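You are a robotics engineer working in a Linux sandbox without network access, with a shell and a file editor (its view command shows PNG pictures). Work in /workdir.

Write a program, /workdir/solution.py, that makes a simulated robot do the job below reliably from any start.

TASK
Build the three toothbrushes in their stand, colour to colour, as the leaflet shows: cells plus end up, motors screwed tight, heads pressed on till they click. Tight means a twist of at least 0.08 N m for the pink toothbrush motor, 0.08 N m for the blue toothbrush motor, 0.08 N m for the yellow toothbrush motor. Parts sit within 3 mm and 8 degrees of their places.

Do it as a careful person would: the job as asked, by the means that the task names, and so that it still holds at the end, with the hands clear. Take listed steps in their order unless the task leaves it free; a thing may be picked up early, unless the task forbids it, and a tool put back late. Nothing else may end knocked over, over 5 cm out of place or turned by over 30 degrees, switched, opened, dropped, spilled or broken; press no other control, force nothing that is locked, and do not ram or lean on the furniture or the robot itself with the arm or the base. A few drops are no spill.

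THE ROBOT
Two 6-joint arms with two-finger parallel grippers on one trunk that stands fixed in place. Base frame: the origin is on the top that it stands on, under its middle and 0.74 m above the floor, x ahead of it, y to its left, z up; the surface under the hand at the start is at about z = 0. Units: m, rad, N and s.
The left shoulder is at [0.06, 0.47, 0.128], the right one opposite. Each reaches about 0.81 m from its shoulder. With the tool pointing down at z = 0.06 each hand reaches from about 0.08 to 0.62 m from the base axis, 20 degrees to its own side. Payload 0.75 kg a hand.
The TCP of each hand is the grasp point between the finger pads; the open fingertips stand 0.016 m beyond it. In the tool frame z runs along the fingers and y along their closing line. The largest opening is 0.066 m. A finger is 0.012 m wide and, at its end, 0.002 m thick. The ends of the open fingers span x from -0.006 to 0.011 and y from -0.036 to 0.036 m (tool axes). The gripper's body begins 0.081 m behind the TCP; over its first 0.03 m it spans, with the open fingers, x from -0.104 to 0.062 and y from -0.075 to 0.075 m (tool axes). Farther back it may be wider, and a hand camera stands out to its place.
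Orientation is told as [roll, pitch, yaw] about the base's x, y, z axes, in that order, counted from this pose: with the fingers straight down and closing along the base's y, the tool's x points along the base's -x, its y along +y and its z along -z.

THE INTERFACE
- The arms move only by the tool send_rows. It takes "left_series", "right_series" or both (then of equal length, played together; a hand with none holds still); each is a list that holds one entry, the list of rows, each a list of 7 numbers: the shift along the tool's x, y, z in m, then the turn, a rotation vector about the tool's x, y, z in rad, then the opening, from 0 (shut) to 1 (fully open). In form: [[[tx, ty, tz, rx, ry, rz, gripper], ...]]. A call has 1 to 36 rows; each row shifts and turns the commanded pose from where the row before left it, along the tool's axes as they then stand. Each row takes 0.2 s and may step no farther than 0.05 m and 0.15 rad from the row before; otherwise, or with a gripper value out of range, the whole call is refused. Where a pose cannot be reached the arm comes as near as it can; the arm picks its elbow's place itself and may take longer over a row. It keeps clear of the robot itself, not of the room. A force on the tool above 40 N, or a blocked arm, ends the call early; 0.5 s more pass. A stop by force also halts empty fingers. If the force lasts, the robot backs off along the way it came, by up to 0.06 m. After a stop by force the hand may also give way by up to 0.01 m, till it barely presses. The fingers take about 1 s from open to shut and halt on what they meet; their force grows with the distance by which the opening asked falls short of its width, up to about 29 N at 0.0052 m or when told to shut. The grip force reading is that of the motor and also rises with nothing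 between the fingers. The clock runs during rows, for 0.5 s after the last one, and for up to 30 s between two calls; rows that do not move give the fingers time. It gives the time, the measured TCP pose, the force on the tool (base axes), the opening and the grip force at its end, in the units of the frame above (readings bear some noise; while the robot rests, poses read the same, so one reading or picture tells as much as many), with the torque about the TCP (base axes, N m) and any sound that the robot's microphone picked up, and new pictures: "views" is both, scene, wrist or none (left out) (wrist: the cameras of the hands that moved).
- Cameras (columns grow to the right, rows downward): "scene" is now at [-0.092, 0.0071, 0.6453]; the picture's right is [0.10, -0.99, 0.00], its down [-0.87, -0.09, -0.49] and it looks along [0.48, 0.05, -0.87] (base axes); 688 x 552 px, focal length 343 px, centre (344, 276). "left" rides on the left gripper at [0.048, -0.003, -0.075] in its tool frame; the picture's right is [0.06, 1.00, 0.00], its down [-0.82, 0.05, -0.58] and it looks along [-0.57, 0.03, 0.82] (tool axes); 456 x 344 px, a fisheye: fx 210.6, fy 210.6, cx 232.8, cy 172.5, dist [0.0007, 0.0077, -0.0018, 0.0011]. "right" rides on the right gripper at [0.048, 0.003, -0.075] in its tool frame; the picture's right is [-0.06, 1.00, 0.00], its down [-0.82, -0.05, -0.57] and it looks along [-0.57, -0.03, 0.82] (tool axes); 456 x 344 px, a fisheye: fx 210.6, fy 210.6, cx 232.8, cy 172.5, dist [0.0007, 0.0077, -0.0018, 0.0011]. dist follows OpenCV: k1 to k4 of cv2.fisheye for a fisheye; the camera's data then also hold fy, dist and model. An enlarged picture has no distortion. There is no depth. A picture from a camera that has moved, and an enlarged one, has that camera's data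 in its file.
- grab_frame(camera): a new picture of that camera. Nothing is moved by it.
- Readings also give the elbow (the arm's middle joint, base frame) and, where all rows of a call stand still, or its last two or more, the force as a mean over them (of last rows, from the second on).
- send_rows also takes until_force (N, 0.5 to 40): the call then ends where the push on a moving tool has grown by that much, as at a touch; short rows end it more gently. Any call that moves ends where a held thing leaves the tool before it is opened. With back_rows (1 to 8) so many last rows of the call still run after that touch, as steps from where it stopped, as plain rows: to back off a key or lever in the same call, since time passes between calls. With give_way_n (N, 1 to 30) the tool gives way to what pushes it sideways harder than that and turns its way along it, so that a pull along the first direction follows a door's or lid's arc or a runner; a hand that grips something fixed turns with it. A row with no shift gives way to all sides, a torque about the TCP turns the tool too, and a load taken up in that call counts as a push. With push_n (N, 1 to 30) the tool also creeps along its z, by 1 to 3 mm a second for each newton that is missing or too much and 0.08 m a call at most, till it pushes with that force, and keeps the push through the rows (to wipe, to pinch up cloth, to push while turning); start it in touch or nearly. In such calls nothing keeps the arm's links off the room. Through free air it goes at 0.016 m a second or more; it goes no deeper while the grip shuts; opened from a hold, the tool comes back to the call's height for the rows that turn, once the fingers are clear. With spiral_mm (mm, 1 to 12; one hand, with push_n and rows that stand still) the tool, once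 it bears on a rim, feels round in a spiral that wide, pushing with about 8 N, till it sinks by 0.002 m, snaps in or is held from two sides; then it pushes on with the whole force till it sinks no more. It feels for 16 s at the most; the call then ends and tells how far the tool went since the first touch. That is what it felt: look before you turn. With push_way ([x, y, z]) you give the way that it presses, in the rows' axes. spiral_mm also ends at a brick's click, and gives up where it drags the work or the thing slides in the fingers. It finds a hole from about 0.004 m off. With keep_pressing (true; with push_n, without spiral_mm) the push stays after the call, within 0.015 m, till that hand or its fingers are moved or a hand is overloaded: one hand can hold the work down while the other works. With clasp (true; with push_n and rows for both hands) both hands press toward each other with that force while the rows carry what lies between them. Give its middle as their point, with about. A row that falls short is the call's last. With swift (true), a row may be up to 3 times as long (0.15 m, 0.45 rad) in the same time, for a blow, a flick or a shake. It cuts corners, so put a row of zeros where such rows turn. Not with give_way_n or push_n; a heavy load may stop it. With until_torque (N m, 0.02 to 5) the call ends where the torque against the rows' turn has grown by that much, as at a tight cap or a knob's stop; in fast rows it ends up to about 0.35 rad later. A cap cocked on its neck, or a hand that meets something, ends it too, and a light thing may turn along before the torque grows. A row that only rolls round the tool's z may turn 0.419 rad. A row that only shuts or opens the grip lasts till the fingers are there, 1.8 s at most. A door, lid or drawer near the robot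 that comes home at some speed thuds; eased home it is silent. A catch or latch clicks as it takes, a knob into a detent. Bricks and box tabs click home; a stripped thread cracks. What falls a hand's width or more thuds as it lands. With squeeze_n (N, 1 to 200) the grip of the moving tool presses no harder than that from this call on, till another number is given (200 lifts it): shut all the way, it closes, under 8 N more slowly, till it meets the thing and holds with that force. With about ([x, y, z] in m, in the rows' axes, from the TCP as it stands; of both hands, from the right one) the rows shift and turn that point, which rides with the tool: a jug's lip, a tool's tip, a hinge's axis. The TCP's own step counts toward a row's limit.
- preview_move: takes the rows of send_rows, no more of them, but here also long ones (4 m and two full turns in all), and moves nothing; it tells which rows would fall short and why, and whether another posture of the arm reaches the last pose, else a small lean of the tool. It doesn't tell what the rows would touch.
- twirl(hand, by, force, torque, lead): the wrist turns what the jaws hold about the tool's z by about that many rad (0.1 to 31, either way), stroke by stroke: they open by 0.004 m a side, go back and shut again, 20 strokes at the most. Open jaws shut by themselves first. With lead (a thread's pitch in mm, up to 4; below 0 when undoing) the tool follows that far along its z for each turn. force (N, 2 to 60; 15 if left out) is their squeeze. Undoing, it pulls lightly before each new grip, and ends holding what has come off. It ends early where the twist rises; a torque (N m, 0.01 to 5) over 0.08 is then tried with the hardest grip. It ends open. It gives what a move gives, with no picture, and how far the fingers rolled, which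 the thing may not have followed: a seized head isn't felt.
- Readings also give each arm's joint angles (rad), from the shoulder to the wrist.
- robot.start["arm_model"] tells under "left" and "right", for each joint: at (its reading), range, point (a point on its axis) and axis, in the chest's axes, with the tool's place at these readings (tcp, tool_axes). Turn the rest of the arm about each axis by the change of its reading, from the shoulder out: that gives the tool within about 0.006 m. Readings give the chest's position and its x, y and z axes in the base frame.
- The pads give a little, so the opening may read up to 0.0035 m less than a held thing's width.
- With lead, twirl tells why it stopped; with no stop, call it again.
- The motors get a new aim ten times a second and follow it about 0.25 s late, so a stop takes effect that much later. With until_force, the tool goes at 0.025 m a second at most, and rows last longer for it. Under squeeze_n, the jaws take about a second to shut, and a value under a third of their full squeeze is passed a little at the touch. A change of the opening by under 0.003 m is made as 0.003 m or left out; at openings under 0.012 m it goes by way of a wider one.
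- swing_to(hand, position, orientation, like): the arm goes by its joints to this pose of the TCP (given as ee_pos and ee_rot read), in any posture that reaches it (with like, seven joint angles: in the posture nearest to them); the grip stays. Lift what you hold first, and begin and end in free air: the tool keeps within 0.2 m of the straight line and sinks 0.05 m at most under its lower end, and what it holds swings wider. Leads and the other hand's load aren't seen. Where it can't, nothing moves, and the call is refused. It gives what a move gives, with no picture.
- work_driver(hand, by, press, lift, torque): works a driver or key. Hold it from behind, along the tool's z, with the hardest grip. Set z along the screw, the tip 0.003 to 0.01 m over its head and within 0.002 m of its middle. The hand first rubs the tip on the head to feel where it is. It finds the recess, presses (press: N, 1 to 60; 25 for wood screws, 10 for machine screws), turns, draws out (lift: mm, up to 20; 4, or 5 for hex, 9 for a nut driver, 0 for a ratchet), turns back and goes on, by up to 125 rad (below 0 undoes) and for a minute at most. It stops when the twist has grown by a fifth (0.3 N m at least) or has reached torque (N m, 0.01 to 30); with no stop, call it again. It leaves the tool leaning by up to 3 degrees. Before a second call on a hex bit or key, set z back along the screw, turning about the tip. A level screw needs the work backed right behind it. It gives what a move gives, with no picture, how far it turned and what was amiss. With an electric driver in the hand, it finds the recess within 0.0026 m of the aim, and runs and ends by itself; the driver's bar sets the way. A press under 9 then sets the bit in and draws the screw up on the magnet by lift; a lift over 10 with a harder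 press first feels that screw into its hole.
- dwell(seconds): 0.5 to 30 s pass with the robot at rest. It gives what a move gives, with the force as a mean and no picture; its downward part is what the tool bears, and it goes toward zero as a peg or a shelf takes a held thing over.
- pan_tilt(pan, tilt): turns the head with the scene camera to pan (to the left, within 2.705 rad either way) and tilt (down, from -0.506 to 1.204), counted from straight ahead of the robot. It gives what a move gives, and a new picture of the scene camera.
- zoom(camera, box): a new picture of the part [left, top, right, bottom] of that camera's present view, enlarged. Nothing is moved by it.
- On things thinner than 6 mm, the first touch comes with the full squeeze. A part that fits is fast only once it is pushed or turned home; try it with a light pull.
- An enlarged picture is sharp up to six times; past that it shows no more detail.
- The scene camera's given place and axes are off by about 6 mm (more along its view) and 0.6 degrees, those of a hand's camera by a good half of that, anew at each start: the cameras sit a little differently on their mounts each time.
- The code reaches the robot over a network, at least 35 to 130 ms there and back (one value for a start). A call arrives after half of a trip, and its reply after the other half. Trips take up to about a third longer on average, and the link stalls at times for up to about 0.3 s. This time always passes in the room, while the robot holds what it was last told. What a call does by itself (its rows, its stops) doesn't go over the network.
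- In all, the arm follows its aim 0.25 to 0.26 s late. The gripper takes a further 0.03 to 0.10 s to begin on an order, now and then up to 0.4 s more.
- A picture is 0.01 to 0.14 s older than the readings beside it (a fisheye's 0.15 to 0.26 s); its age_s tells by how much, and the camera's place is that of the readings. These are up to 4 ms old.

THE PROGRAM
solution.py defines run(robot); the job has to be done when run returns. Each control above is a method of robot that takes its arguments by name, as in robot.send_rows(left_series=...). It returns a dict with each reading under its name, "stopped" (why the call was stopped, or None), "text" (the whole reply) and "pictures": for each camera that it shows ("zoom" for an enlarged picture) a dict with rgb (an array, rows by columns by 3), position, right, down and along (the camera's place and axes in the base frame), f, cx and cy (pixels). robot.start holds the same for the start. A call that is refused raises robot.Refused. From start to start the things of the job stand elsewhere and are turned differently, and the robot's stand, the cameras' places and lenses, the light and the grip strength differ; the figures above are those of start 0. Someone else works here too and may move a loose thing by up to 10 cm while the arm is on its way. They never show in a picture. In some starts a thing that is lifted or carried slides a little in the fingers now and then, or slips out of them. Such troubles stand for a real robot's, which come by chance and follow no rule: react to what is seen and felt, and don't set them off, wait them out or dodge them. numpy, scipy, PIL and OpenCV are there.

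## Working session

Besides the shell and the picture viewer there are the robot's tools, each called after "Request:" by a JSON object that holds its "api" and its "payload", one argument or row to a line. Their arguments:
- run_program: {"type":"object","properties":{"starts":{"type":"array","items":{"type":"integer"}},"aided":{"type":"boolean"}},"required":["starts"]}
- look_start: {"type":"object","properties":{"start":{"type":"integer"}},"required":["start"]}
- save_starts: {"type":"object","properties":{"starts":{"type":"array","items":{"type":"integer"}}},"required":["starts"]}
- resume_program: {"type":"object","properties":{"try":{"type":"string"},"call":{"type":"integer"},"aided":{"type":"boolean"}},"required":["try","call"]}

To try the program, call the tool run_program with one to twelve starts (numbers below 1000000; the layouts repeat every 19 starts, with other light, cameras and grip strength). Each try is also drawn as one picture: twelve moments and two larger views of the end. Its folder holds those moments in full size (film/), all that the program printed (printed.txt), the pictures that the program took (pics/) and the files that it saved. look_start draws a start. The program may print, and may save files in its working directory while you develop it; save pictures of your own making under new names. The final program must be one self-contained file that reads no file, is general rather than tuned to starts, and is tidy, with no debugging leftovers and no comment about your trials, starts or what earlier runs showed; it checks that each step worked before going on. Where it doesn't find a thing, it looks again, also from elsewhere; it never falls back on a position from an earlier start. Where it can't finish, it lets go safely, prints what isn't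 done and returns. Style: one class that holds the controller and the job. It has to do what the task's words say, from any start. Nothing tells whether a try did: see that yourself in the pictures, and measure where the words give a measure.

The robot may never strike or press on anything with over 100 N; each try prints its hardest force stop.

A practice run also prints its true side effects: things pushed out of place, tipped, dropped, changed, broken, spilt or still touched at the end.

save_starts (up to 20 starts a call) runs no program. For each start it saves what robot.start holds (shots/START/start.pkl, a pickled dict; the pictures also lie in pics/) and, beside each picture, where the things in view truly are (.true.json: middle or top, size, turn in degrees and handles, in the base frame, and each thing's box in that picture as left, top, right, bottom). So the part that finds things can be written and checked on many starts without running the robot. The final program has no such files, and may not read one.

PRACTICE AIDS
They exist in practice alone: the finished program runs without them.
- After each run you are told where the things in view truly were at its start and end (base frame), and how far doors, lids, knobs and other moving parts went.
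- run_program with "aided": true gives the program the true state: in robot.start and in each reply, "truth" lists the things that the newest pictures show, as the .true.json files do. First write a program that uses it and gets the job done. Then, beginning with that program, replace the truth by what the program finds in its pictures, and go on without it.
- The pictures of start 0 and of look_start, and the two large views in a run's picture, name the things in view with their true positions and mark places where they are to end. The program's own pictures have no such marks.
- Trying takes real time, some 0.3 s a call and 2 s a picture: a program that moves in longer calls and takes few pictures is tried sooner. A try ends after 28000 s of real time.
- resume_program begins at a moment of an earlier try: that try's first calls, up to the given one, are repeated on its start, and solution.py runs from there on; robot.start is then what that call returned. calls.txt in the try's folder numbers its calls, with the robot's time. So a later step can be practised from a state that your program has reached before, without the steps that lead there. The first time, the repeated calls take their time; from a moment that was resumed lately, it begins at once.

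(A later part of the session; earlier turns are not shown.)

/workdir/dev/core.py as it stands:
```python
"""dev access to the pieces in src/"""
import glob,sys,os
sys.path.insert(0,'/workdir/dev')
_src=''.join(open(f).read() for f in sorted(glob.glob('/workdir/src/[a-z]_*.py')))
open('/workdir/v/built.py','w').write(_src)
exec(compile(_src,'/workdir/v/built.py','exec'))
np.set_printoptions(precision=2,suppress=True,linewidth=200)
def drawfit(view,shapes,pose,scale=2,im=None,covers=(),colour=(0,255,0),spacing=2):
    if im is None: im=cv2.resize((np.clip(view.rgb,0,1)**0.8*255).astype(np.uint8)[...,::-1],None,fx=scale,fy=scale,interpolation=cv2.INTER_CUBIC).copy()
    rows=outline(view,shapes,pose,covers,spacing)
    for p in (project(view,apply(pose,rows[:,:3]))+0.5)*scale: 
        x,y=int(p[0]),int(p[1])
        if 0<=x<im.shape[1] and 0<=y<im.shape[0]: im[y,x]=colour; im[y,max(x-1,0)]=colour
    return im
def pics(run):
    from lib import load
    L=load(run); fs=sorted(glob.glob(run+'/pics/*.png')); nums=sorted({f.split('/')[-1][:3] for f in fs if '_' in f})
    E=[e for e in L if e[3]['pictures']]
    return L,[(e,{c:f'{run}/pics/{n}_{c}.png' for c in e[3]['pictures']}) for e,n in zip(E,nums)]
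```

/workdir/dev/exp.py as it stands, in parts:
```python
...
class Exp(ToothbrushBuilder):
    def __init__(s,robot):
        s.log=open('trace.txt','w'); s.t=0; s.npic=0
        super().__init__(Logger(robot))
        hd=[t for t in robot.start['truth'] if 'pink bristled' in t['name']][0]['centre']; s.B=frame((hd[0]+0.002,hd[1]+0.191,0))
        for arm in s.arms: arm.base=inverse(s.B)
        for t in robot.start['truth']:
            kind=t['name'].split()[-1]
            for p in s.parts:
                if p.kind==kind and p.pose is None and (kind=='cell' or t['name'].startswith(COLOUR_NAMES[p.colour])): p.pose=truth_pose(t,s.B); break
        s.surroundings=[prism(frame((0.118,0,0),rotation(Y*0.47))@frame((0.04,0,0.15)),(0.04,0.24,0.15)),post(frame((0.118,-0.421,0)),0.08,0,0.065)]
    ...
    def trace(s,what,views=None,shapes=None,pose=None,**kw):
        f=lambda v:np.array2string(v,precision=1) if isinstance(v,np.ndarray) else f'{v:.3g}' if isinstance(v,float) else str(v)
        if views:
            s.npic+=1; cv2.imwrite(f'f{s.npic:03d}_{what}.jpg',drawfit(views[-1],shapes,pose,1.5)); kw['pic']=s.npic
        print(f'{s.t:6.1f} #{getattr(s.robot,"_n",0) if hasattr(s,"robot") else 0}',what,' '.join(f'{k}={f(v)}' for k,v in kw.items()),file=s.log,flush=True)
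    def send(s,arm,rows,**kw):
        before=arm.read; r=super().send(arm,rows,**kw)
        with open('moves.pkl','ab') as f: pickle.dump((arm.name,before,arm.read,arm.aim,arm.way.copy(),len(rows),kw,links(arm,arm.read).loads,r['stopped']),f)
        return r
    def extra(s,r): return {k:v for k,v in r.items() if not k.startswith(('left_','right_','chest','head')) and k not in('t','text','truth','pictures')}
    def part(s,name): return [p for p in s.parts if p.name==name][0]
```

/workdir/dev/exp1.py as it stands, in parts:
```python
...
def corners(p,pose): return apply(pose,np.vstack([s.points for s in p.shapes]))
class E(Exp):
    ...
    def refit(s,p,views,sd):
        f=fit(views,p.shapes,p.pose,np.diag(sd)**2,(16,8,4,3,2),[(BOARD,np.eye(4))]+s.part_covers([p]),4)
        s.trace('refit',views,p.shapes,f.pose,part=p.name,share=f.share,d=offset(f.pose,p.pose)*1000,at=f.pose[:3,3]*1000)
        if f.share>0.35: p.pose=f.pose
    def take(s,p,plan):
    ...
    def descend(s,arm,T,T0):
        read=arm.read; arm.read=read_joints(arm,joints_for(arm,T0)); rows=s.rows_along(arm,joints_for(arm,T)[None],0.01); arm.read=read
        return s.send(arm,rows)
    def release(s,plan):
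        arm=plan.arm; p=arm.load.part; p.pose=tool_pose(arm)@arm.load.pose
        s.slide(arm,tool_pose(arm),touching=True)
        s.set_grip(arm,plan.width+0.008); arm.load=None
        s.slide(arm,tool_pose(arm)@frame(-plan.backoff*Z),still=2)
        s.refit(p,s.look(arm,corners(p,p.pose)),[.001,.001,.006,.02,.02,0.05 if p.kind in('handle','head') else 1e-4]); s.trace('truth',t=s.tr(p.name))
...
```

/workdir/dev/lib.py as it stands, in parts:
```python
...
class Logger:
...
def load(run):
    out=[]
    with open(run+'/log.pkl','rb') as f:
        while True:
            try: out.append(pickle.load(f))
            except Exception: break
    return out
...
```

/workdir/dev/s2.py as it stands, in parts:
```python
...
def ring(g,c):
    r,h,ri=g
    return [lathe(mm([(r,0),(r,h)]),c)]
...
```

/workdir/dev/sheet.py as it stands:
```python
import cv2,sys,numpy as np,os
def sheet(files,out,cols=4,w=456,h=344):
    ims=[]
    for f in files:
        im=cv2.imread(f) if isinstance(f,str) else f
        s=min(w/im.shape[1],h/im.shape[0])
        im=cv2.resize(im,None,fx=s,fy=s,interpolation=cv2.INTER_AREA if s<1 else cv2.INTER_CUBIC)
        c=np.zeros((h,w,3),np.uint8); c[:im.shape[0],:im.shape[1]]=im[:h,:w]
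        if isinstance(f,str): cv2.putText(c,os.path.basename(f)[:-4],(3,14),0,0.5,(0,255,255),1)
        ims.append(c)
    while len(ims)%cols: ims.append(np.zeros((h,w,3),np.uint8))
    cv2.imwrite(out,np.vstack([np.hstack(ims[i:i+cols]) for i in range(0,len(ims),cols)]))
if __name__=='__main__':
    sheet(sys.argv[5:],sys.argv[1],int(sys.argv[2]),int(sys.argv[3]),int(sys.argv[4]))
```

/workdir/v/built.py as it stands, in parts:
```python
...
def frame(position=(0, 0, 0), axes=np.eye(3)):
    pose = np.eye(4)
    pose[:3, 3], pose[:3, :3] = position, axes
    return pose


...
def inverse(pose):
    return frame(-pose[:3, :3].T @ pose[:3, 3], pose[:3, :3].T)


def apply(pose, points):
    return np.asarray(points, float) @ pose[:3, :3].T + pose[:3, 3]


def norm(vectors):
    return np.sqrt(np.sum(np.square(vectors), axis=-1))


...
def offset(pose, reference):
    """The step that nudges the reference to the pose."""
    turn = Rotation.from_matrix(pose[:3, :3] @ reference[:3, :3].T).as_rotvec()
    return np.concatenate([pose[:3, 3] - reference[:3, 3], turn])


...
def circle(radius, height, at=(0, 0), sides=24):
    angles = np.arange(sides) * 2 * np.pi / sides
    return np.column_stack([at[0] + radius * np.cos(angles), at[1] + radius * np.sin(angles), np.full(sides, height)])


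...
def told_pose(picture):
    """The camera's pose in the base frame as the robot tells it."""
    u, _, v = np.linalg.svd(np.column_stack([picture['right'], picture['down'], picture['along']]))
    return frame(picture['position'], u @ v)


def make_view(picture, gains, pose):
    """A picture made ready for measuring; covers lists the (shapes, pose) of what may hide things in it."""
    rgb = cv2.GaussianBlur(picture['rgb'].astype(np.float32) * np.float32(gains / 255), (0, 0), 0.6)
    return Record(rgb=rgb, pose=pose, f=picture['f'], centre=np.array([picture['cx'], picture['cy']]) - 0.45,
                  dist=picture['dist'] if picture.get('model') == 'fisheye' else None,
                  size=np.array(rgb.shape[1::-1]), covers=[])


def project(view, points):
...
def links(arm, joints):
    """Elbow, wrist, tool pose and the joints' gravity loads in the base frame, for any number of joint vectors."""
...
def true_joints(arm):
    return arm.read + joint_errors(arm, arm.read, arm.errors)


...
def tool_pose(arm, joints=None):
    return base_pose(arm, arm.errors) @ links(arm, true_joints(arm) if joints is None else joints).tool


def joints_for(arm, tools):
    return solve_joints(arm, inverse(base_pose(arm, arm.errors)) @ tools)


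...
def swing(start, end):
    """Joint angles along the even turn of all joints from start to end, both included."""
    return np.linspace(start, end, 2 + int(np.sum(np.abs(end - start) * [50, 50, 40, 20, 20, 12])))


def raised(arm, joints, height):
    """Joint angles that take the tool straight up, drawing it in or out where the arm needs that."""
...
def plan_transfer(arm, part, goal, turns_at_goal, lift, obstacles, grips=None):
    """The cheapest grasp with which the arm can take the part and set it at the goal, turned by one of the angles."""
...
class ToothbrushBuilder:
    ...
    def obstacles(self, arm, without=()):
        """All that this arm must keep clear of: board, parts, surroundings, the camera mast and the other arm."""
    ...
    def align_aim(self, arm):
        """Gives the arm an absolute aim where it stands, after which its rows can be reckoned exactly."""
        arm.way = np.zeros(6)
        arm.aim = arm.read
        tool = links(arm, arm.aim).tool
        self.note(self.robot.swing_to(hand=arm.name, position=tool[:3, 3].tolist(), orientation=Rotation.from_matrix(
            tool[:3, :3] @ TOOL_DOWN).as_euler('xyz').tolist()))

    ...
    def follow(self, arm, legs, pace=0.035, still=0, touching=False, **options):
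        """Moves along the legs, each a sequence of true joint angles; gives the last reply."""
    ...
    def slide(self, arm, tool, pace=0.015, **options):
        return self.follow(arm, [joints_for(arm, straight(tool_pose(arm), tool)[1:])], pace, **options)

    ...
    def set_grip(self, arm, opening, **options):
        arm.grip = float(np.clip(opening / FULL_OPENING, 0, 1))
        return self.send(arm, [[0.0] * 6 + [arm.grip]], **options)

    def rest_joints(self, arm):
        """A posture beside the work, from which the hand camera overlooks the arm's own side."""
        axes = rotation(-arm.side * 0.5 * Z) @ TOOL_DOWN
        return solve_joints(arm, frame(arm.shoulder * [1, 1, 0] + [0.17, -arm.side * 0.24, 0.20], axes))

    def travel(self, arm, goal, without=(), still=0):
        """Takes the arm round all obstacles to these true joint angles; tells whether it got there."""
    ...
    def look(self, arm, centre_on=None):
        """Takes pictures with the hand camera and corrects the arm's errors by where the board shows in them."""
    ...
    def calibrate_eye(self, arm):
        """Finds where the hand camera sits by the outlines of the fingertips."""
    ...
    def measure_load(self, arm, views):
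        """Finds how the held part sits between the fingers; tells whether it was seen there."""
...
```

```bash
cd /workdir; python3 dev/s8.py; python3 dev/s7.py >/dev/null
```

```text
15 left ik-read mean [ 0.1 -0.4  0.9 -0.4 -1.5  1.1] sd [0.7 0.8 0.9 0.9 1.  0.9] creep [0.  1.1 1.3 0.  0.8 0.7] [0.1 0.2 0.3]
[[  3.3  11.9   5.2   2.7   2.8   2.9]
 [  0.2 -16.4  -5.9   0.   -3.8   0.1]
 [  1.3   1.2   2.1   1.9   2.7   2.2]]
1 [0. 0. 0. 0. 0. 0.] [-0.6 29.1 -4.   7.3 12.  -3.3] [0. 0. 0.] [0. 0. 0.]
0 [ -1.4  -2.6 -14.5   4.8  -0.6   1.8] [-0.6 27.1 -7.   2.3  7.  -0.3] [ 1.6 -0.9  1.8] [  2. -11.   0.]
0 [ -7.8  -4.9 -23.    7.5  -8.    6.3] [ -3.6  22.1 -12.    5.3  -0.    1.7] [ 4.7 -2.7  6.3] [ -7. -28.   9.]
0 [ -9.1 -12.  -26.1   9.   -8.9   9.4] [ -3.6  17.1 -16.    5.3  -3.    6.7] [ 5.6 -3.6  9.1] [-11. -38.  14.]
0 [-11.6 -15.  -29.9  12.4 -11.8   9.8] [ -5.6  11.1 -18.    7.3  -9.    8.7] [ 6.2 -5.  12.9] [-17. -53.  18.]
0 [ -7.7  -9.3 -35.5  15.2  -6.6   5.8] [ -5.6  10.1 -19.   12.3  -9.    8.7] [ 6.1 -5.6 13.5] [-23. -53.  19.]
0 [ -6.6  -9.3 -35.5  17.3  -2.8   3.7] [ -5.6  10.1 -25.   12.3  -2.    8.7] [ 6.  -5.5 15.2] [-21. -51.  19.]
0 [ -6.4  -7.9 -38.3  17.6  -1.8   3.5] [ -5.6  10.1 -26.   12.3  -2.    8.7] [ 6.  -5.6 15.4] [-21. -51.  19.]
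1 [ -6.4  -7.9 -38.3  17.6  -1.8   3.5] [ -5.6  10.1 -26.   12.3  -2.    8.7] [ 5.9 -5.8 15.9] [-23. -53.  19.]
0 [ -5.7  -4.2 -40.8  22.3  -1.4   1.3] [ -5.6  10.1 -33.   21.3   3.   -0.3] [ 5.  -7.4 17.7] [-30. -51.  13.]
0 [ -3.   -1.1 -39.7  24.1  -0.5  -0.9] [ -5.6  10.1 -33.   21.3   3.   -0.3] [ 5.  -7.4 17.8] [-30. -53.  13.]
0 [ -5.   -6.1 -41.2  23.1  -5.7  -1.4] [ -5.6  10.1 -35.   21.3   3.   -0.3] [ 5.1 -7.8 18.1] [-31. -53.  13.]
0 [ -5.1  -8.6 -45.9  22.8  -6.3  -2.9] [ -5.6  10.1 -35.   25.3   2.   -0.3] [ 4.6 -8.3 18.4] [-35. -54.  13.]
0 [ -6.  -12.1 -46.8  21.5  -9.5  -4.6] [ -5.6  10.1 -37.   23.3  -0.   -0.3] [ 5.4 -9.2 19. ] [-35. -58.  13.]
0 [ -3.6  -6.4 -39.9  22.3  -2.3  -8.2] [ -5.6  10.1 -37.   23.3  -2.   -5.3] [ 5.5 -9.3 19.2] [-35. -58.   9.]
0 [ -6.   -2.4 -38.6  21.2  -0.5 -10.9] [ -5.6  10.1 -37.   21.3  -0.  -10.3] [ 5.7 -8.9 19. ] [-33. -58.   4.]
1 [ -6.   -2.4 -38.6  21.2  -0.5 -10.9] [ -5.6  10.1 -37.   21.3  -0.  -10.3] [ 5.7 -8.7 18.8] [-31. -58.   4.]
0 [ -6.2   1.6 -35.6  20.5   0.3 -11. ] [ -5.6  10.1 -35.   21.3  -0.  -10.3] [ 5.4 -8.4 18.6] [-31. -56.   4.]
0 [ -6.4   4.7 -34.5  19.2   1.  -12.2] [ -5.6  13.1 -35.   21.3   7.  -10.3] [ 4.7 -7.5 16.4] [-30. -45.   2.]
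0 [ -4.3   7.8 -33.1  20.4   4.9 -12.7] [ -5.6  13.1 -32.   21.3   5.  -10.3] [ 4.2 -6.6 15.2] [-28. -42.   2.]
0 [ -4.6  12.8 -34.3  16.5   7.9 -11.7] [ -5.6  17.1 -30.   16.3   5.  -12.3] [ 5.2 -5.9 13.5] [-21. -42.  -1.]
0 [ -6.3  13.7 -39.5  16.5  12.2 -10.7] [ -5.6  17.1 -30.   16.3   9.  -12.3] [ 4.8 -5.6 13.3] [-21. -38.  -1.]
15 right ik-read mean [ 0.  -1.2  2.6 -0.4 -2.1  0.9] sd [0.6 1.3 2.2 0.8 1.6 0.8] creep [0.  1.  2.1 0.6 1.3 0.9] [0.2 0.3 0.7]
[[  2.5  15.3   2.8   2.3   2.4   2. ]
 [  0.  -27.2  -2.4  -0.4  -2.7   1.1]
 [  1.    2.    4.2   1.8   4.3   1.2]]
12 left ik-read mean [-0.4 -0.7  0.5 -0.4 -0.5  0.4] sd [0.5 0.9 1.2 1.  1.1 0.9] creep [0.6 0.7 1.4 0.9 1.6 0. ] [0.2 0.3 0.4]
[[  3.1  13.    7.1   2.4   3.5   2.8]
 [ -0.6 -19.2  -8.   -0.6  -1.1   0.7]
 [  1.2   0.8   2.2   2.    3.    1.8]]
12 right ik-read mean [-0.2  0.3 -0.8 -0.3 -0.5  0.7] sd [0.7 0.9 1.1 0.9 1.2 1. ] creep [0.  0.9 2.3 1.1 2.2 1. ] [0.2 0.4 0.8]
[[  2.8  12.5   6.9   2.7   4.1   3.6]
 [  0.5 -17.2  -8.4   0.   -1.9   2.1]
 [  1.1   1.2   2.1   1.7   2.3   2.1]]
```

View /workdir/v/b.png

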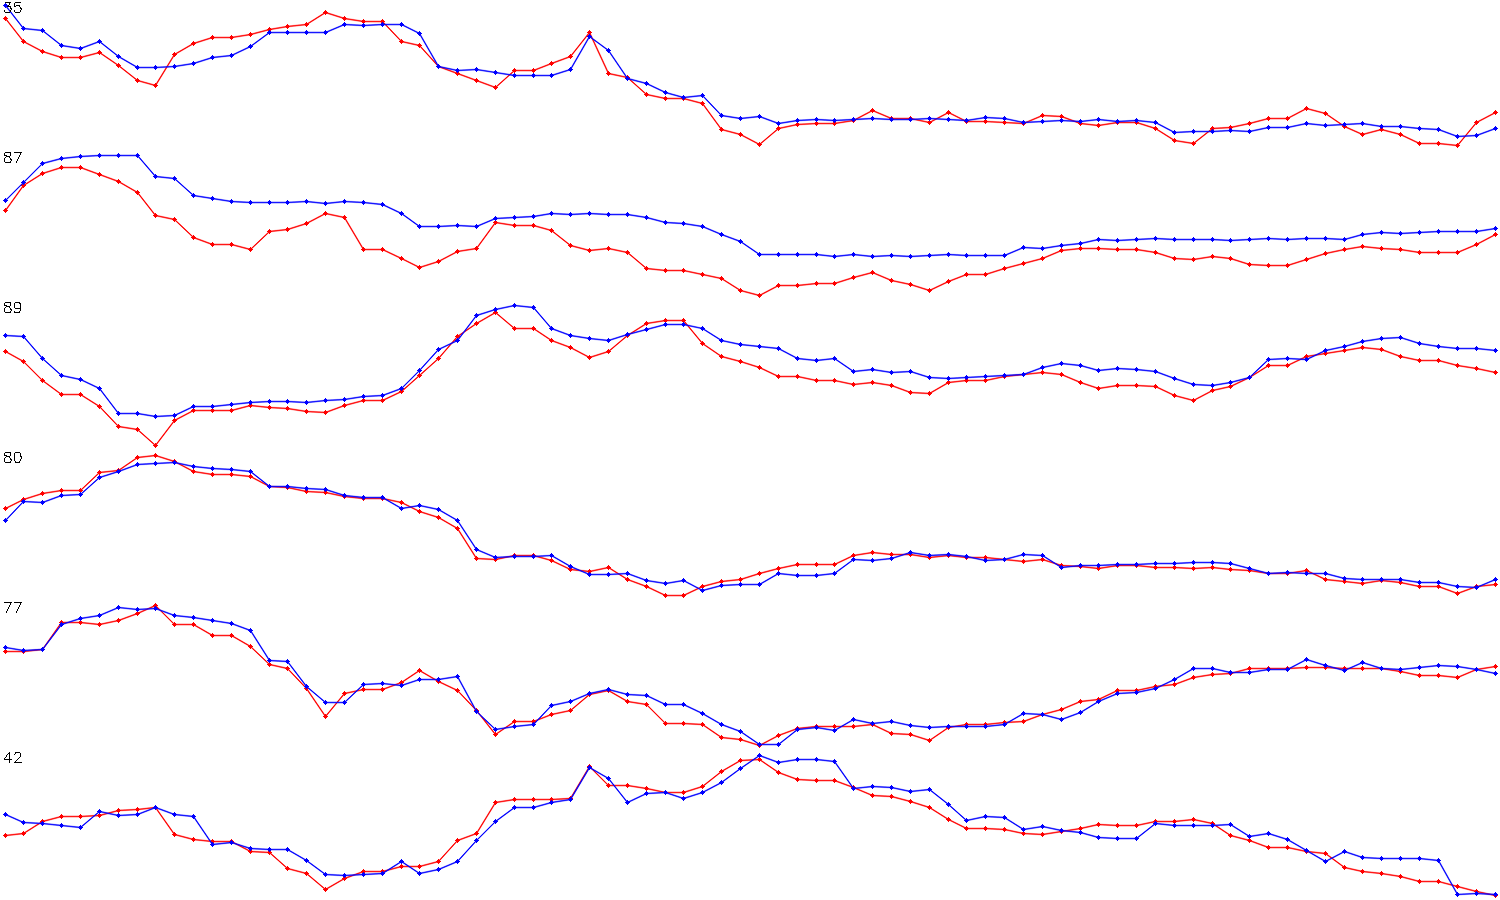

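```bash
cd /workdir
cp solution.py dev/exp2.py
python3 - <<'E'
s=open('/workdir/dev/exp.py').read()
s=s.replace("""        super().__init__(Logger(robot))
""","""        if 'arm_model' not in robot.start:
            k=os.getcwd().split('start')[-1].split('_')[0]; st=pickle.load(open(f'/workdir/shots/{k}/start.pkl','rb'))
            st['truth']=robot.grab_frame(camera='scene')['truth']; st.update({k:v for k,v in robot.dwell(seconds=0.5).items() if k not in('pictures','truth')}); 
            for h in('left','right'): st['pictures'][h]=robot.grab_frame(camera=h)['pictures'][h]
            robot.start=st
        super().__init__(Logger(robot))
""")
open('/workdir/dev/exp.py','w').write(s)
E
cat > solution.py <<'E'
import sys; sys.path.insert(0,'/workdir/dev')
from exp2 import *
class G(F):
    def T(s,r,name): return [((apply(inverse(s.B),t['centre'])*1000).round().tolist(),t['yaw'],t['tilt'],t['foot_top_z']) for t in r.get('truth',[]) if t['name'].startswith('yellow') and t['name'].endswith(name)]
    def go(s):
        arm=s.arms[1]; s.set_grip(arm,0.066); s.robot.dwell(seconds=1); s.align_aim(arm); s.robot.dwell(seconds=0.5); s.calibrate_eye(arm)
        s.follow(arm,[raised(arm,true_joints(arm),0.06)]); s.follow(arm,[swing(true_joints(arm),s.rest_joints(arm))],still=2); s.look(arm); s.look(arm)
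        m=s.part('yellow motor'); d=s.part('yellow head'); ring=s.part('yellow ring'); rp=ring.pose; ring.pose=None
        FORMS['head'].grips=[(0.012,0.014,ALL_ROUND)]
        plan=plan_transfer(arm,d,frame((0,-0.062,0.157)),d.form.turns,0.04,s.obstacles(arm,[d])); s.trace('PLAN',lean=plan.lean,cost=plan.cost,g=plan.grasp[:3,0])
        s.take(d,plan); goal=plan.goal.copy(); goal[2,3]=0.182
        assert s.travel(arm,joints_for(arm,goal@inverse(arm.load.pose)),still=2)
        views=s.look(arm,np.vstack([corners(d,tool_pose(arm)@arm.load.pose),goal[:3,3]-0.025*Z])); s.measure_load(arm,views)
        for v in views: v.covers=v.covers+[(d.shapes,tool_pose(arm)@arm.load.pose)]
        s.refit(m,views,[.0005,.0005,.0003,.008,.008,1e-4]); goal[:2,3]=apply(m.pose,m.form.length*Z)[:2]
        def show(w,r):
            g=s.robot.grab_frame(camera='scene'); P=tool_pose(arm)@arm.load.pose
            s.trace(w,z=P[2,3]*1000,d=offset(P,goal)*1000,F=np.array(r['right_contact_force']),x=s.extra(r),h=s.T(g,'head'),m=s.T(g,'motor'))
        goal[2,3]=0.173
        for k in range(8):
            r=s.slide(arm,goal@inverse(arm.load.pose)); e=offset(tool_pose(arm)@arm.load.pose,goal); s.trace('fix',d=e*1000)
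            if norm(e[:2])<0.0005: break
        show('over',r); T0=tool_pose(arm)
        for z in (0.170,0.167,0.164,0.160):
            goal[2,3]=z; T=goal@inverse(arm.load.pose); r=s.descend(arm,T,T0); T0=T; show('down',r)
        s.measure_load(arm,s.look(arm,corners(d,tool_pose(arm)@arm.load.pose)))
        for f in (5,10,15,20,25,30):
            r=s.send(arm,[[0.]*6+[arm.grip]]*5,push_n=f,push_way=(tool_pose(arm)[:3,:3].T@-Z).tolist()); arm.aim=None; show(f'push{f}',r)
            if 'click' in r['text']: break
        print(r['text'])
        s.measure_load(arm,s.look(arm,corners(d,tool_pose(arm)@arm.load.pose))); s.release(plan)
def run(robot):
    G(robot).go()
E
```

```text
(no output)
```

Request:
{"api": "resume_program", "payload": {
  "try": "011_start2",
  "call": 121,
  "aided": true
}}

```text
start 2: the program crashed; ended at 272 s after 0 calls; force stops 0; side effects: none; picture: runs/012_start2/film.png
truly, at the start (base frame, m): pink toothbrush handle middle [0.195, 0.156, 0.049], turned -45.0 degrees; toothbrush dry cell middle [0.114, -0.056, 0.039], turned -158.0 degrees; pink name ring middle [0.116, 0.069, 0.018], turned -153.0 degrees; blue toothbrush handle middle [0.306, 0.256, 0.035], turned 89.0 degrees; toothbrush dry cell middle [0.09, 0.165, 0.039], turned 70.0 degrees; blue name ring middle [0.219, -0.262, 0.018], turned 70.0 degrees; yellow toothbrush handle middle [0.244, -0.072, 0.049], turned -83.0 degrees; toothbrush dry cell middle [0.102, 0.258, 0.025], turned 107.0 degrees; yellow name ring middle [0.237, -0.336, 0.004], turned 118.0 degrees; pink toothbrush motor middle [0.278, -0.281, 0.027], turned 49.0 degrees; pink bristled brush head middle [0.179, -0.221, 0.052], turned -90.0 degrees; blue toothbrush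 motor middle [0.254, -0.141, 0.027], turned 150.0 degrees; blue bristled brush head middle [0.179, -0.277, 0.052], turned -90.0 degrees; yellow toothbrush motor middle [0.241, -0.221, 0.055], turned -90.0 degrees; yellow bristled brush head middle [0.179, -0.165, 0.052], turned -90.0 degrees; toothbrush leaflet middle [0.393, -0.025, 0.133], turned -90.0 degrees
truly, at the end (base frame, m): pink toothbrush handle middle [0.195, 0.156, 0.049], turned -45.0 degrees; toothbrush dry cell middle [0.182, -0.091, 0.082], turned 149.0 degrees; pink name ring middle [0.116, 0.069, 0.018], turned -153.0 degrees; blue toothbrush handle middle [0.306, 0.256, 0.035], turned 89.0 degrees; toothbrush dry cell middle [0.09, 0.165, 0.039], turned 70.0 degrees; blue name ring middle [0.219, -0.262, 0.018], turned 70.0 degrees; yellow toothbrush handle middle [0.182, -0.091, 0.061], turned -90.0 degrees; toothbrush dry cell middle [0.102, 0.258, 0.025], turned 107.0 degrees; yellow name ring middle [0.182, -0.09, 0.152], turned 59.0 degrees; pink toothbrush motor middle [0.276, -0.278, 0.026], turned 134.0 degrees; pink bristled brush head middle [0.179, -0.221, 0.052], turned -90.0 degrees; blue toothbrush motor middle [0.253, -0.142, 0.027], turned -140.0 degrees; blue bristled brush head middle [0.179, -0.277, 0.052], turned -90.0 degrees; yellow toothbrush motor middle [0.182, -0.091, 0.129], turned -37.0 degrees; yellow bristled brush head middle [0.179, -0.165, 0.052], turned -90.0 degrees; stone toothbrush stand middle [0.182, -0.029, 0.032], turned -90.0 degrees
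Traceback (most recent call last):
  File "solution.py", line 33, in run
    G(robot).go()
    ~^^^^^^^
  File "/workdir/dev/exp.py", line 19, in __init__
    super().__init__(Logger(robot))
    ~~~~~~~~~~~~~~~~^^^^^^^^^^^^^^^
  File "/workdir/v/built.py", line 729, in __init__
    self.arms = [make_arm(robot.start, name) for name in ('left', 'right')]
                 ~~~~~~~~^^^^^^^^^^^^^^^^^^^
  File "/workdir/v/built.py", line 411, in make_arm
    eye=inverse(tool_reading(start, name)) @ told_pose(start['pictures'][name]),
                                                       ~~~~~~~~~~~~~~~~~^^^^^^
KeyError: 'left'
```

```bash
cd /workdir; python3 - <<'E'
s=open('/workdir/dev/exp.py').read()
a=s.index("        if 'arm_model' not in"); b=s.index("        super().__init__(Logger")
s=s[:a]+"""        if 'left' not in robot.start['pictures']:
            for h in('left','right'): robot.start['pictures'][h]=robot.grab_frame(camera=h)['pictures'][h]
"""+s[b:]
open('/workdir/dev/exp.py','w').write(s)
E
```

```text
(no output)
```

Request:
{"api": "resume_program", "payload": {
  "try": "011_start2",
  "call": 121,
  "aided": true
}}

```text
start 2: the program ran to its end; ended at 316 s after 56 calls; force stops 0; side effects: none; picture: runs/013_start2/film.png
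truly, at the start (base frame, m): pink toothbrush handle middle [0.195, 0.156, 0.049], turned -45.0 degrees; toothbrush dry cell middle [0.114, -0.056, 0.039], turned -158.0 degrees; pink name ring middle [0.116, 0.069, 0.018], turned -153.0 degrees; blue toothbrush handle middle [0.306, 0.256, 0.035], turned 89.0 degrees; toothbrush dry cell middle [0.09, 0.165, 0.039], turned 70.0 degrees; blue name ring middle [0.219, -0.262, 0.018], turned 70.0 degrees; yellow toothbrush handle middle [0.244, -0.072, 0.049], turned -83.0 degrees; toothbrush dry cell middle [0.102, 0.258, 0.025], turned 107.0 degrees; yellow name ring middle [0.237, -0.336, 0.004], turned 118.0 degrees; pink toothbrush motor middle [0.278, -0.281, 0.027], turned 49.0 degrees; pink bristled brush head middle [0.179, -0.221, 0.052], turned -90.0 degrees; blue toothbrush motor middle [0.254, -0.141, 0.027], turned 150.0 degrees; blue bristled brush head middle [0.179, -0.277, 0.052], turned -90.0 degrees; yellow toothbrush motor middle [0.241, -0.221, 0.055], turned -90.0 degrees; yellow bristled brush head middle [0.179, -0.165, 0.052], turned -90.0 degrees; toothbrush leaflet middle [0.393, -0.025, 0.133], turned -90.0 degrees
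truly, at the end (base frame, m): pink toothbrush handle middle [0.195, 0.156, 0.049], turned -45.0 degrees; pink name ring middle [0.116, 0.069, 0.018], turned -153.0 degrees; blue toothbrush handle middle [0.306, 0.256, 0.035], turned 89.0 degrees; toothbrush dry cell middle [0.09, 0.165, 0.039], turned 70.0 degrees; blue name ring middle [0.219, -0.262, 0.018], turned 70.0 degrees; yellow toothbrush handle middle [0.182, -0.091, 0.061], turned -90.0 degrees; toothbrush dry cell middle [0.102, 0.258, 0.025], turned 107.0 degrees; yellow name ring middle [0.182, -0.091, 0.152], turned 59.0 degrees; pink toothbrush motor middle [0.276, -0.278, 0.026], turned 134.0 degrees; pink bristled brush head middle [0.179, -0.221, 0.052], turned -90.0 degrees; blue toothbrush motor middle [0.253, -0.142, 0.027], turned -140.0 degrees; blue bristled brush head middle [0.179, -0.277, 0.052], turned -90.0 degrees; yellow toothbrush motor middle [0.182, -0.091, 0.129], turned -35.0 degrees; yellow bristled brush head middle [0.051, -0.091, 0.006], turned 88.0 degrees; stone toothbrush stand middle [0.182, -0.029, 0.032], turned -90.0 degrees; toothbrush parts board middle [0.181, -0.03, 0.014], turned -90.0 degrees
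t: 310.4
left_ee_pos: [0.2287, 0.2304, 0.1963]
left_ee_rot: [0.002, 0.004, -0.502]
left_contact_force: [-0.3, 0.1, 0.2]
left_mean force: [0.07, -0.08, -0.25]
left_ft_torque: [-0.03, -0.01, 0.0]
left_opening: 0.0661
left_gripper_force: 0.1
left_joint angles: [0.958, -0.208, 0.0, 1.904, 0.0, 1.45, 0.454]
left_elbow: [0.058, 0.473, 0.434]
right_ee_pos: [0.1846, -0.0882, 0.1736]
right_ee_rot: [0.052, -0.011, -1.021]
right_contact_force: [0.2, 2.2, 18.7]
right_mean force: [0.74, 2.19, 25.69]
right_ft_torque: [-0.05, 0.06, -0.04]
right_opening: 0.012
right_gripper_force: 26.2
right_joint angles: [1.276, 0.131, 0.0, 1.588, -0.042, 1.389, 2.304]
right_elbow: [0.0891, -0.3761, 0.418]
right joints allow a turn about the tool's z of: [0.698, -5.236]
chest position: [-0.0, -0.0001, 0.1281]
chest axes: [[1.0, 0.0, 0.0001], [0.0, 1.0, -0.0001], [-0.0001, 0.0001, 1.0]]
```

```bash
cd /workdir; cut -c1-420 runs/013_start2/trace.txt | sed 's/"right joints allow[^]]*\]//'
```

```text
 276.1 #6 eye arm=right hits=80 share=0.879 d=[ 2.1 -0.4  2.1  0.1  2.6 -0.3]
 280.8 #9 look arm=right hits=72 share=0.585 d=[  5.8  -5.5  -5.6 -25.2 -34.5  21.5]
 280.8 #10 look arm=right hits=71 share=0.573 d=[ 0.1 -0.   0.3 -1.6 -4.8  0.6]
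 280.8 #10 PLAN lean=0 cost=1.66 g=[-0.5  0.9  0. ]
 285.1 #13 look arm=right hits=57 share=0.633 d=[ 0.2  0.6  1.  12.   2.2 -6.7]
 285.1 #13 refit part=yellow head share=0.676 d=[ -0.5  -0.   -0.1  -2.8   3.7 -13.6] at=[  -0.5 -135.    14.4] pic=1
 288.4 #15 near d=[-0.5 -1.4 -1.7 -5.   3.6 -2.4]
 289.1 #16 at d=[ 0.1 -0.4  0.1 -4.   1.7  0.4]
 289.1 #16 settled d=[ 0.1 -0.4  0.1 -4.   1.7  0.4]
 290.3 #17 shut op=12.9 f=26.1 d=[ 0.4 -0.4 -0.4 -2.9 -0.1  3.4]
 291.9 #18 lifted op=12.9
 295.1 #21 look arm=right hits=92 share=0.73 d=[-0.4  0.9  0.1  1.9 -9.4 -4.1]
 295.1 #21 load part=yellow head hits=145 share=0.286 d=[-0.3 -0.1 -0.5 30.  -3.2 -6.4] pic=2
 295.1 #21 refit part=yellow motor share=0.562 d=[-0.1 -0.1 -0.  -0.6  3.5 -0. ] at=[  0.9 -61.1  88. ] pic=3
 296.3 #22 fix d=[ 0.4 -0.1  2.6  8.8 -3.8 -3.8]
 296.3 #23 over z=176 d=[ 0.4 -0.1  2.6  8.8 -3.8 -3.8] F=[1.7 4.6 1.5] x={'stopped': None, } h=[([0.0, -62.0, 214.0], -89.0, 1, [0.176, 0.251])] m=[([1.0, -61.0, 129.0], -37.0, 0, [0.088, 0.17])]
 297.2 #25 down z=169 d=[-1.4  1.5 -0.6 -1.7  0.5  1.9] F=[ 0.3 -1.5  4. ] x={'stopped': None, } h=[([-2.0, -60.0, 208.0], -89.0, 1, [0.17, 0.245])] m=[([1.0, -61.0, 129.0], -37.0, 0, [0.088, 0.17])]
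 298.1 #27 down z=169 d=[-1.2  2.6  2.2  6.6 -3.9  1.7] F=[ 0.9  3.8 11.3] x={'stopped': None, } h=[([-3.0, -59.0, 207.0], -89.0, 0, [0.17, 0.245])] m=[([1.0, -60.0, 129.0], -37.0, 0, [0.088, 0.17])]
 299.0 #29 down z=169 d=[-0.7  3.9  4.7 12.4 -4.   1.5] F=[ 1.3  2.2 14.1] x={'stopped': None, } h=[([-3.0, -57.0, 207.0], -88.0, 3, [0.169, 0.245])] m=[([2.0, -60.0, 129.0], -36.0, 1, [0.088, 0.17])]
 300.0 #31 down z=169 d=[-0.6  4.5  8.7 20.3 -7.6  1.2] F=[ 0.9  1.5 16.6] x={'stopped': None, } h=[([-3.0, -57.0, 207.0], -88.0, 3, [0.169, 0.245])] m=[([2.0, -59.0, 129.0], -36.0, 1, [0.088, 0.17])]
 300.0 #33 look arm=right hits=109 share=0.779 d=[ 0.5 -0.1 -0.1 -3.  -7.3 -1.4]
 300.0 #33 load part=yellow head hits=171 share=0.345 d=[ -1.1   0.2  -0.4  -2.  -55.   -5.4] pic=4
 302.0 #35 push5 z=169 d=[-1.5  1.6  8.7  5.4 -0.4  2.2] F=[-1.  -3.   6.3] x={'stopped': None, } h=[([-4.0, -59.0, 207.0], -88.0, 3, [0.169, 0.245])] m=[([1.0, -61.0, 129.0], -36.0, 0, [0.088, 0.17])]
 303.6 #37 push10 z=169 d=[-0.6  3.8  8.8 16.1 -4.6  2.9] F=[ 0.3  1.3 14.9] x={'stopped': None, } h=[([-3.0, -57.0, 207.0], -88.0, 3, [0.169, 0.245])] m=[([2.0, -60.0, 129.0], -36.0, 1, [0.088, 0.17])]
 305.4 #39 push15 z=169 d=[-0.4  4.4  8.8 20.1 -5.7  1.8] F=[ 1.7  1.3 16.5] x={'stopped': None, } h=[([-3.0, -57.0, 207.0], -88.0, 3, [0.169, 0.245])] m=[([2.0, -59.0, 129.0], -36.0, 1, [0.088, 0.17])]
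 307.0 #41 push20 z=169 d=[  0.2   5.7   8.8  33.5 -10.6   3.2] F=[ 1.9  2.6 21.1] x={'stopped': None, } h=[([-3.0, -56.0, 207.0], -88.0, 3, [0.169, 0.245])] m=[([2.0, -58.0, 129.0], -36.0, 2, [0.088, 0.17])]
 308.7 #43 push25 z=167 d=[  0.7   7.5   6.6  45.8 -13.9   2.4] F=[ 1.2  2.8 26. ] x={'stopped': None, } h=[([-3.0, -54.0, 207.0], -83.0, 6, [0.168, 0.245])] m=[([3.0, -58.0, 129.0], -35.0, 2, [0.088, 0.171])]
 310.4 #45 push30 z=152 d=[-0.7  4.6 -7.6 27.  -7.7  3.7] F=[ 0.2  2.2 18.7] x={'stopped': None, } h=[([-9.0, -47.0, 199.0], -86.0, 25, [0.16, 0.237])] m=[([1.0, -60.0, 129.0], -35.0, 1, [0.088, 0.17])]
 310.4 #47 look arm=right hits=110 share=0.759 d=[ 0.1  0.  -0.2 -4.2 -4.7  1.3]
 310.4 #47 load part=yellow head hits=28 share=0.0516 d=[   4.9    0.6   -3.5   19.9  -34.7 -144.8] pic=5
 311.8 #48 opened d=[  0.1  -1.5  -4.  -10.3   2.3   3.3]
 314.9 #53 look arm=right hits=147 share=0.746 d=[ 0.4  0.6  0.9  3.2 -3.9 -0.7]
 314.9 #53 refit part=yellow head share=0.0759 d=[ 0.5  0.2 -1.4 -3.1 -4.3  1.3] at=[  1.  -56.3 151.1] pic=6
 314.9 #54 truth t=[]
```

```bash
cd /workdir; ls runs/013_start2/pics | tr '\n' ' '; python3 dev/sheet.py v/a.jpg 2 700 700 runs/013_start2/f001_refit.jpg runs/013_start2/f002_load.jpg runs/013_start2/f004_load.jpg runs/013_start2/f006_refit.jpg
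```

```text
142_scene.json 142_scene.png 143_left.json 143_left.png 144_right.json 144_right.png 149_right.json 149_right.png 150_zoom.json 150_zoom.png 153_right.json 153_right.png 154_right.json 154_right.png 156_right.json 156_right.png 157_zoom.json 157_zoom.png 165_right.json 165_right.png 166_zoom.json 166_zoom.png 168_scene.json 168_scene.png 170_scene.json 170_scene.png 172_scene.json 172_scene.png 174_scene.json 174_scene.png 176_scene.json 176_scene.png 177_right.json 177_right.png 178_zoom.json 178_zoom.png 180_scene.json 180_scene.png 182_scene.json 182_scene.png 184_scene.json 184_scene.png 186_scene.json 186_scene.png 188_scene.json 188_scene.png 190_scene.json 190_scene.png 191_right.json 191_right.png 192_zoom.json 192_zoom.png 197_right.json 197_right.png 198_zoom.json 198_zoom.png 199_scene.json 199_scene.png 
```

View /workdir/v/a.jpg

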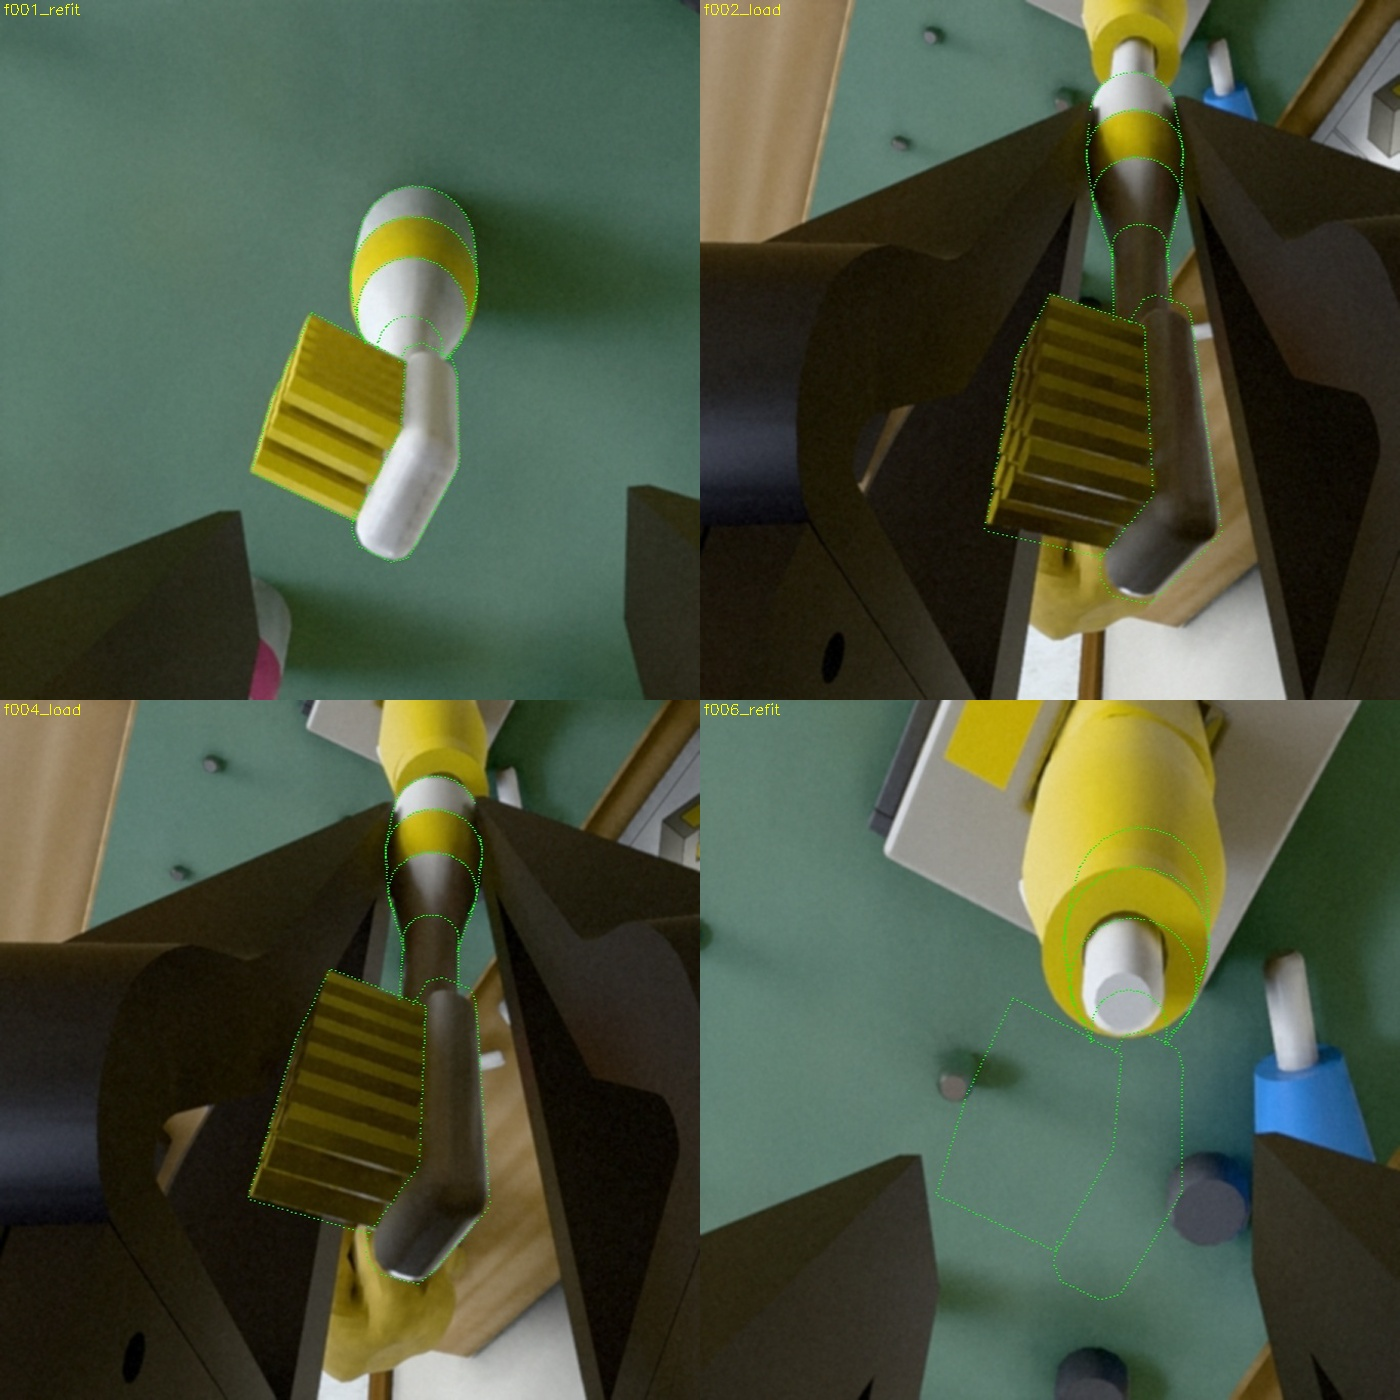

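```bash
cd /workdir; cp solution.py dev/exp3.py; cat > solution.py <<'E'
import sys; sys.path.insert(0,'/workdir/dev')
from exp3 import *
class H(G):
    def aimto(s,arm,aim,n=1,**kw):
        rows=[]
        for a in np.linspace(arm.aim,aim,n+1)[1:]:
            rows.append([*offset(inverse(links(arm,arm.aim).tool)@links(arm,a).tool,np.eye(4)).tolist(),arm.grip]); arm.aim=a
        return s.send(arm,rows,**kw)
    def go(s):
        arm=s.arms[1]; s.set_grip(arm,0.066); s.robot.dwell(seconds=1); s.align_aim(arm); s.robot.dwell(seconds=0.5); s.calibrate_eye(arm)
        s.follow(arm,[raised(arm,true_joints(arm),0.06)]); s.follow(arm,[swing(true_joints(arm),s.rest_joints(arm))],still=2); s.look(arm); s.look(arm)
        m=s.part('yellow motor'); d=s.part('yellow head'); ring=s.part('yellow ring'); rp=ring.pose; ring.pose=None
        FORMS['head'].grips=[(0.012,0.014,ALL_ROUND)]
        plan=plan_transfer(arm,d,frame((0,-0.062,0.157)),d.form.turns,0.04,s.obstacles(arm,[d])); s.trace('PLAN',lean=plan.lean,cost=plan.cost,g=plan.grasp[:3,0])
        s.take(d,plan); goal=plan.goal.copy(); goal[2,3]=0.20
        assert s.travel(arm,joints_for(arm,goal@inverse(arm.load.pose)),still=2)
        q=true_joints(arm); q2=q.copy(); q2[4]-=1.5; q2[5]=0; q2[1]-=0.2
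        s.follow(arm,[swing(q,q2)],still=2)
        for cam in('scene','left'):
            p=s.robot.grab_frame(camera=cam)['pictures'][cam]; v=make_view(p,np.ones(3),inverse(s.B)@told_pose(p)); c=project(v,(tool_pose(arm)@arm.load.pose)[:3,3]); h=60 if cam=='scene' else 40
            try: s.robot.zoom(camera=cam,box=[int(c[0]-h),int(c[1]-h),int(c[0]+h),int(c[1]+h)])
            except Exception as e: s.trace('nozoom',c=c)
        s.follow(arm,[swing(q2,q)],still=2); s.align_aim(arm); s.trace('ramp start')
        D=[]
        for j in range(6):
            n,st=((12,.003) if j==1 else (12,.002) if j==2 else (12,.001))
            for sg in [1]*n+[-1]*(n+3):
                r=s.aimto(arm,arm.aim+np.eye(6)[j]*sg*st); D.append((j,arm.aim,arm.read,np.array(r['right_joint angles'])[JOINTS],r['right_ee_pos'],r['right_ee_rot']))
        pickle.dump(D,open('D.pkl','wb'))
def run(robot):
    H(robot).go()
E
```

```text
(no output)
```

Request:
{"api": "resume_program", "payload": {
  "try": "011_start2",
  "call": 121,
  "aided": true
}}

```text
start 2: the program ran to its end; ended at 441 s after 193 calls; force stops 0; side effects: brush head yellow is still touched; picture: runs/014_start2/film.png
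truly, at the start (base frame, m): pink toothbrush handle middle [0.195, 0.156, 0.049], turned -45.0 degrees; toothbrush dry cell middle [0.114, -0.056, 0.039], turned -158.0 degrees; pink name ring middle [0.116, 0.069, 0.018], turned -153.0 degrees; blue toothbrush handle middle [0.306, 0.256, 0.035], turned 89.0 degrees; toothbrush dry cell middle [0.09, 0.165, 0.039], turned 70.0 degrees; blue name ring middle [0.219, -0.262, 0.018], turned 70.0 degrees; yellow toothbrush handle middle [0.244, -0.072, 0.049], turned -83.0 degrees; toothbrush dry cell middle [0.102, 0.258, 0.025], turned 107.0 degrees; yellow name ring middle [0.237, -0.336, 0.004], turned 118.0 degrees; pink toothbrush motor middle [0.278, -0.281, 0.027], turned 49.0 degrees; pink bristled brush head middle [0.179, -0.221, 0.052], turned -90.0 degrees; blue toothbrush motor middle [0.254, -0.141, 0.027], turned 150.0 degrees; blue bristled brush head middle [0.179, -0.277, 0.052], turned -90.0 degrees; yellow toothbrush motor middle [0.241, -0.221, 0.055], turned -90.0 degrees; yellow bristled brush head middle [0.179, -0.165, 0.052], turned -90.0 degrees; toothbrush leaflet middle [0.393, -0.025, 0.133], turned -90.0 degrees
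truly, at the end (base frame, m): pink toothbrush handle middle [0.195, 0.156, 0.049], turned -45.0 degrees; pink name ring middle [0.116, 0.069, 0.018], turned -153.0 degrees; blue toothbrush handle middle [0.306, 0.256, 0.035], turned 89.0 degrees; toothbrush dry cell middle [0.09, 0.165, 0.039], turned 70.0 degrees; blue name ring middle [0.219, -0.262, 0.018], turned 70.0 degrees; yellow toothbrush handle middle [0.182, -0.091, 0.061], turned -90.0 degrees; toothbrush dry cell middle [0.102, 0.258, 0.025], turned 107.0 degrees; yellow name ring middle [0.182, -0.09, 0.152], turned 59.0 degrees; pink toothbrush motor middle [0.276, -0.278, 0.026], turned 134.0 degrees; pink bristled brush head middle [0.179, -0.221, 0.052], turned -90.0 degrees; blue toothbrush motor middle [0.253, -0.142, 0.027], turned -140.0 degrees; blue bristled brush head middle [0.179, -0.277, 0.052], turned -90.0 degrees; yellow toothbrush motor middle [0.182, -0.091, 0.129], turned -37.0 degrees; yellow bristled brush head middle [0.176, -0.092, 0.23], turned -87.0 degrees; stone toothbrush stand middle [0.182, -0.029, 0.032], turned -90.0 degrees; toothbrush parts board middle [0.181, -0.03, 0.014], turned -90.0 degrees
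```

```bash
cd /workdir; tail -4 runs/014_start2/trace.txt | cut -c1-200; ls runs/014_start2/pics/*zoom.png | tail -3; python3 - <<'E'
import pickle,numpy as np,cv2
D=pickle.load(open('runs/014_start2/D.pkl','rb'))
def plot(series,w=1500,h=170):
    im=np.full((h,w,3),255,np.uint8); lo=min(s.min() for s,c in series); hi=max(s.max() for s,c in series)
    for s,c in series:
        P=np.column_stack([np.linspace(5,w-5,len(s)),h-5-(s-lo)/(hi-lo)*(h-10)]).astype(np.int32); cv2.polylines(im,[P],False,c,1,cv2.LINE_AA)
        for p in P: cv2.circle(im,tuple(map(int,p)),2,c,-1)
    cv2.putText(im,f'{(hi-lo)*1000:.0f}',(2,12),0,0.5,(0,0,0)); return im
U,Q,J=(np.array([d[k] for d in D]) for k in(1,2,3))
cv2.imwrite('v/b.png',np.vstack([plot([(U[:,j],(0,0,255)),(Q[:,j],(255,0,0)),(J[:,j],(0,160,0))]) for j in range(6)]))
E
```

```text
 294.7 #21 lifted op=12.6
 304.3 #25 nozoom c=[312.8  27.6]
 304.3 #27 nozoom c=[ 58.3 437.8]
 311.9 #29 ramp start 
runs/014_start2/pics/150_zoom.png
runs/014_start2/pics/157_zoom.png
```

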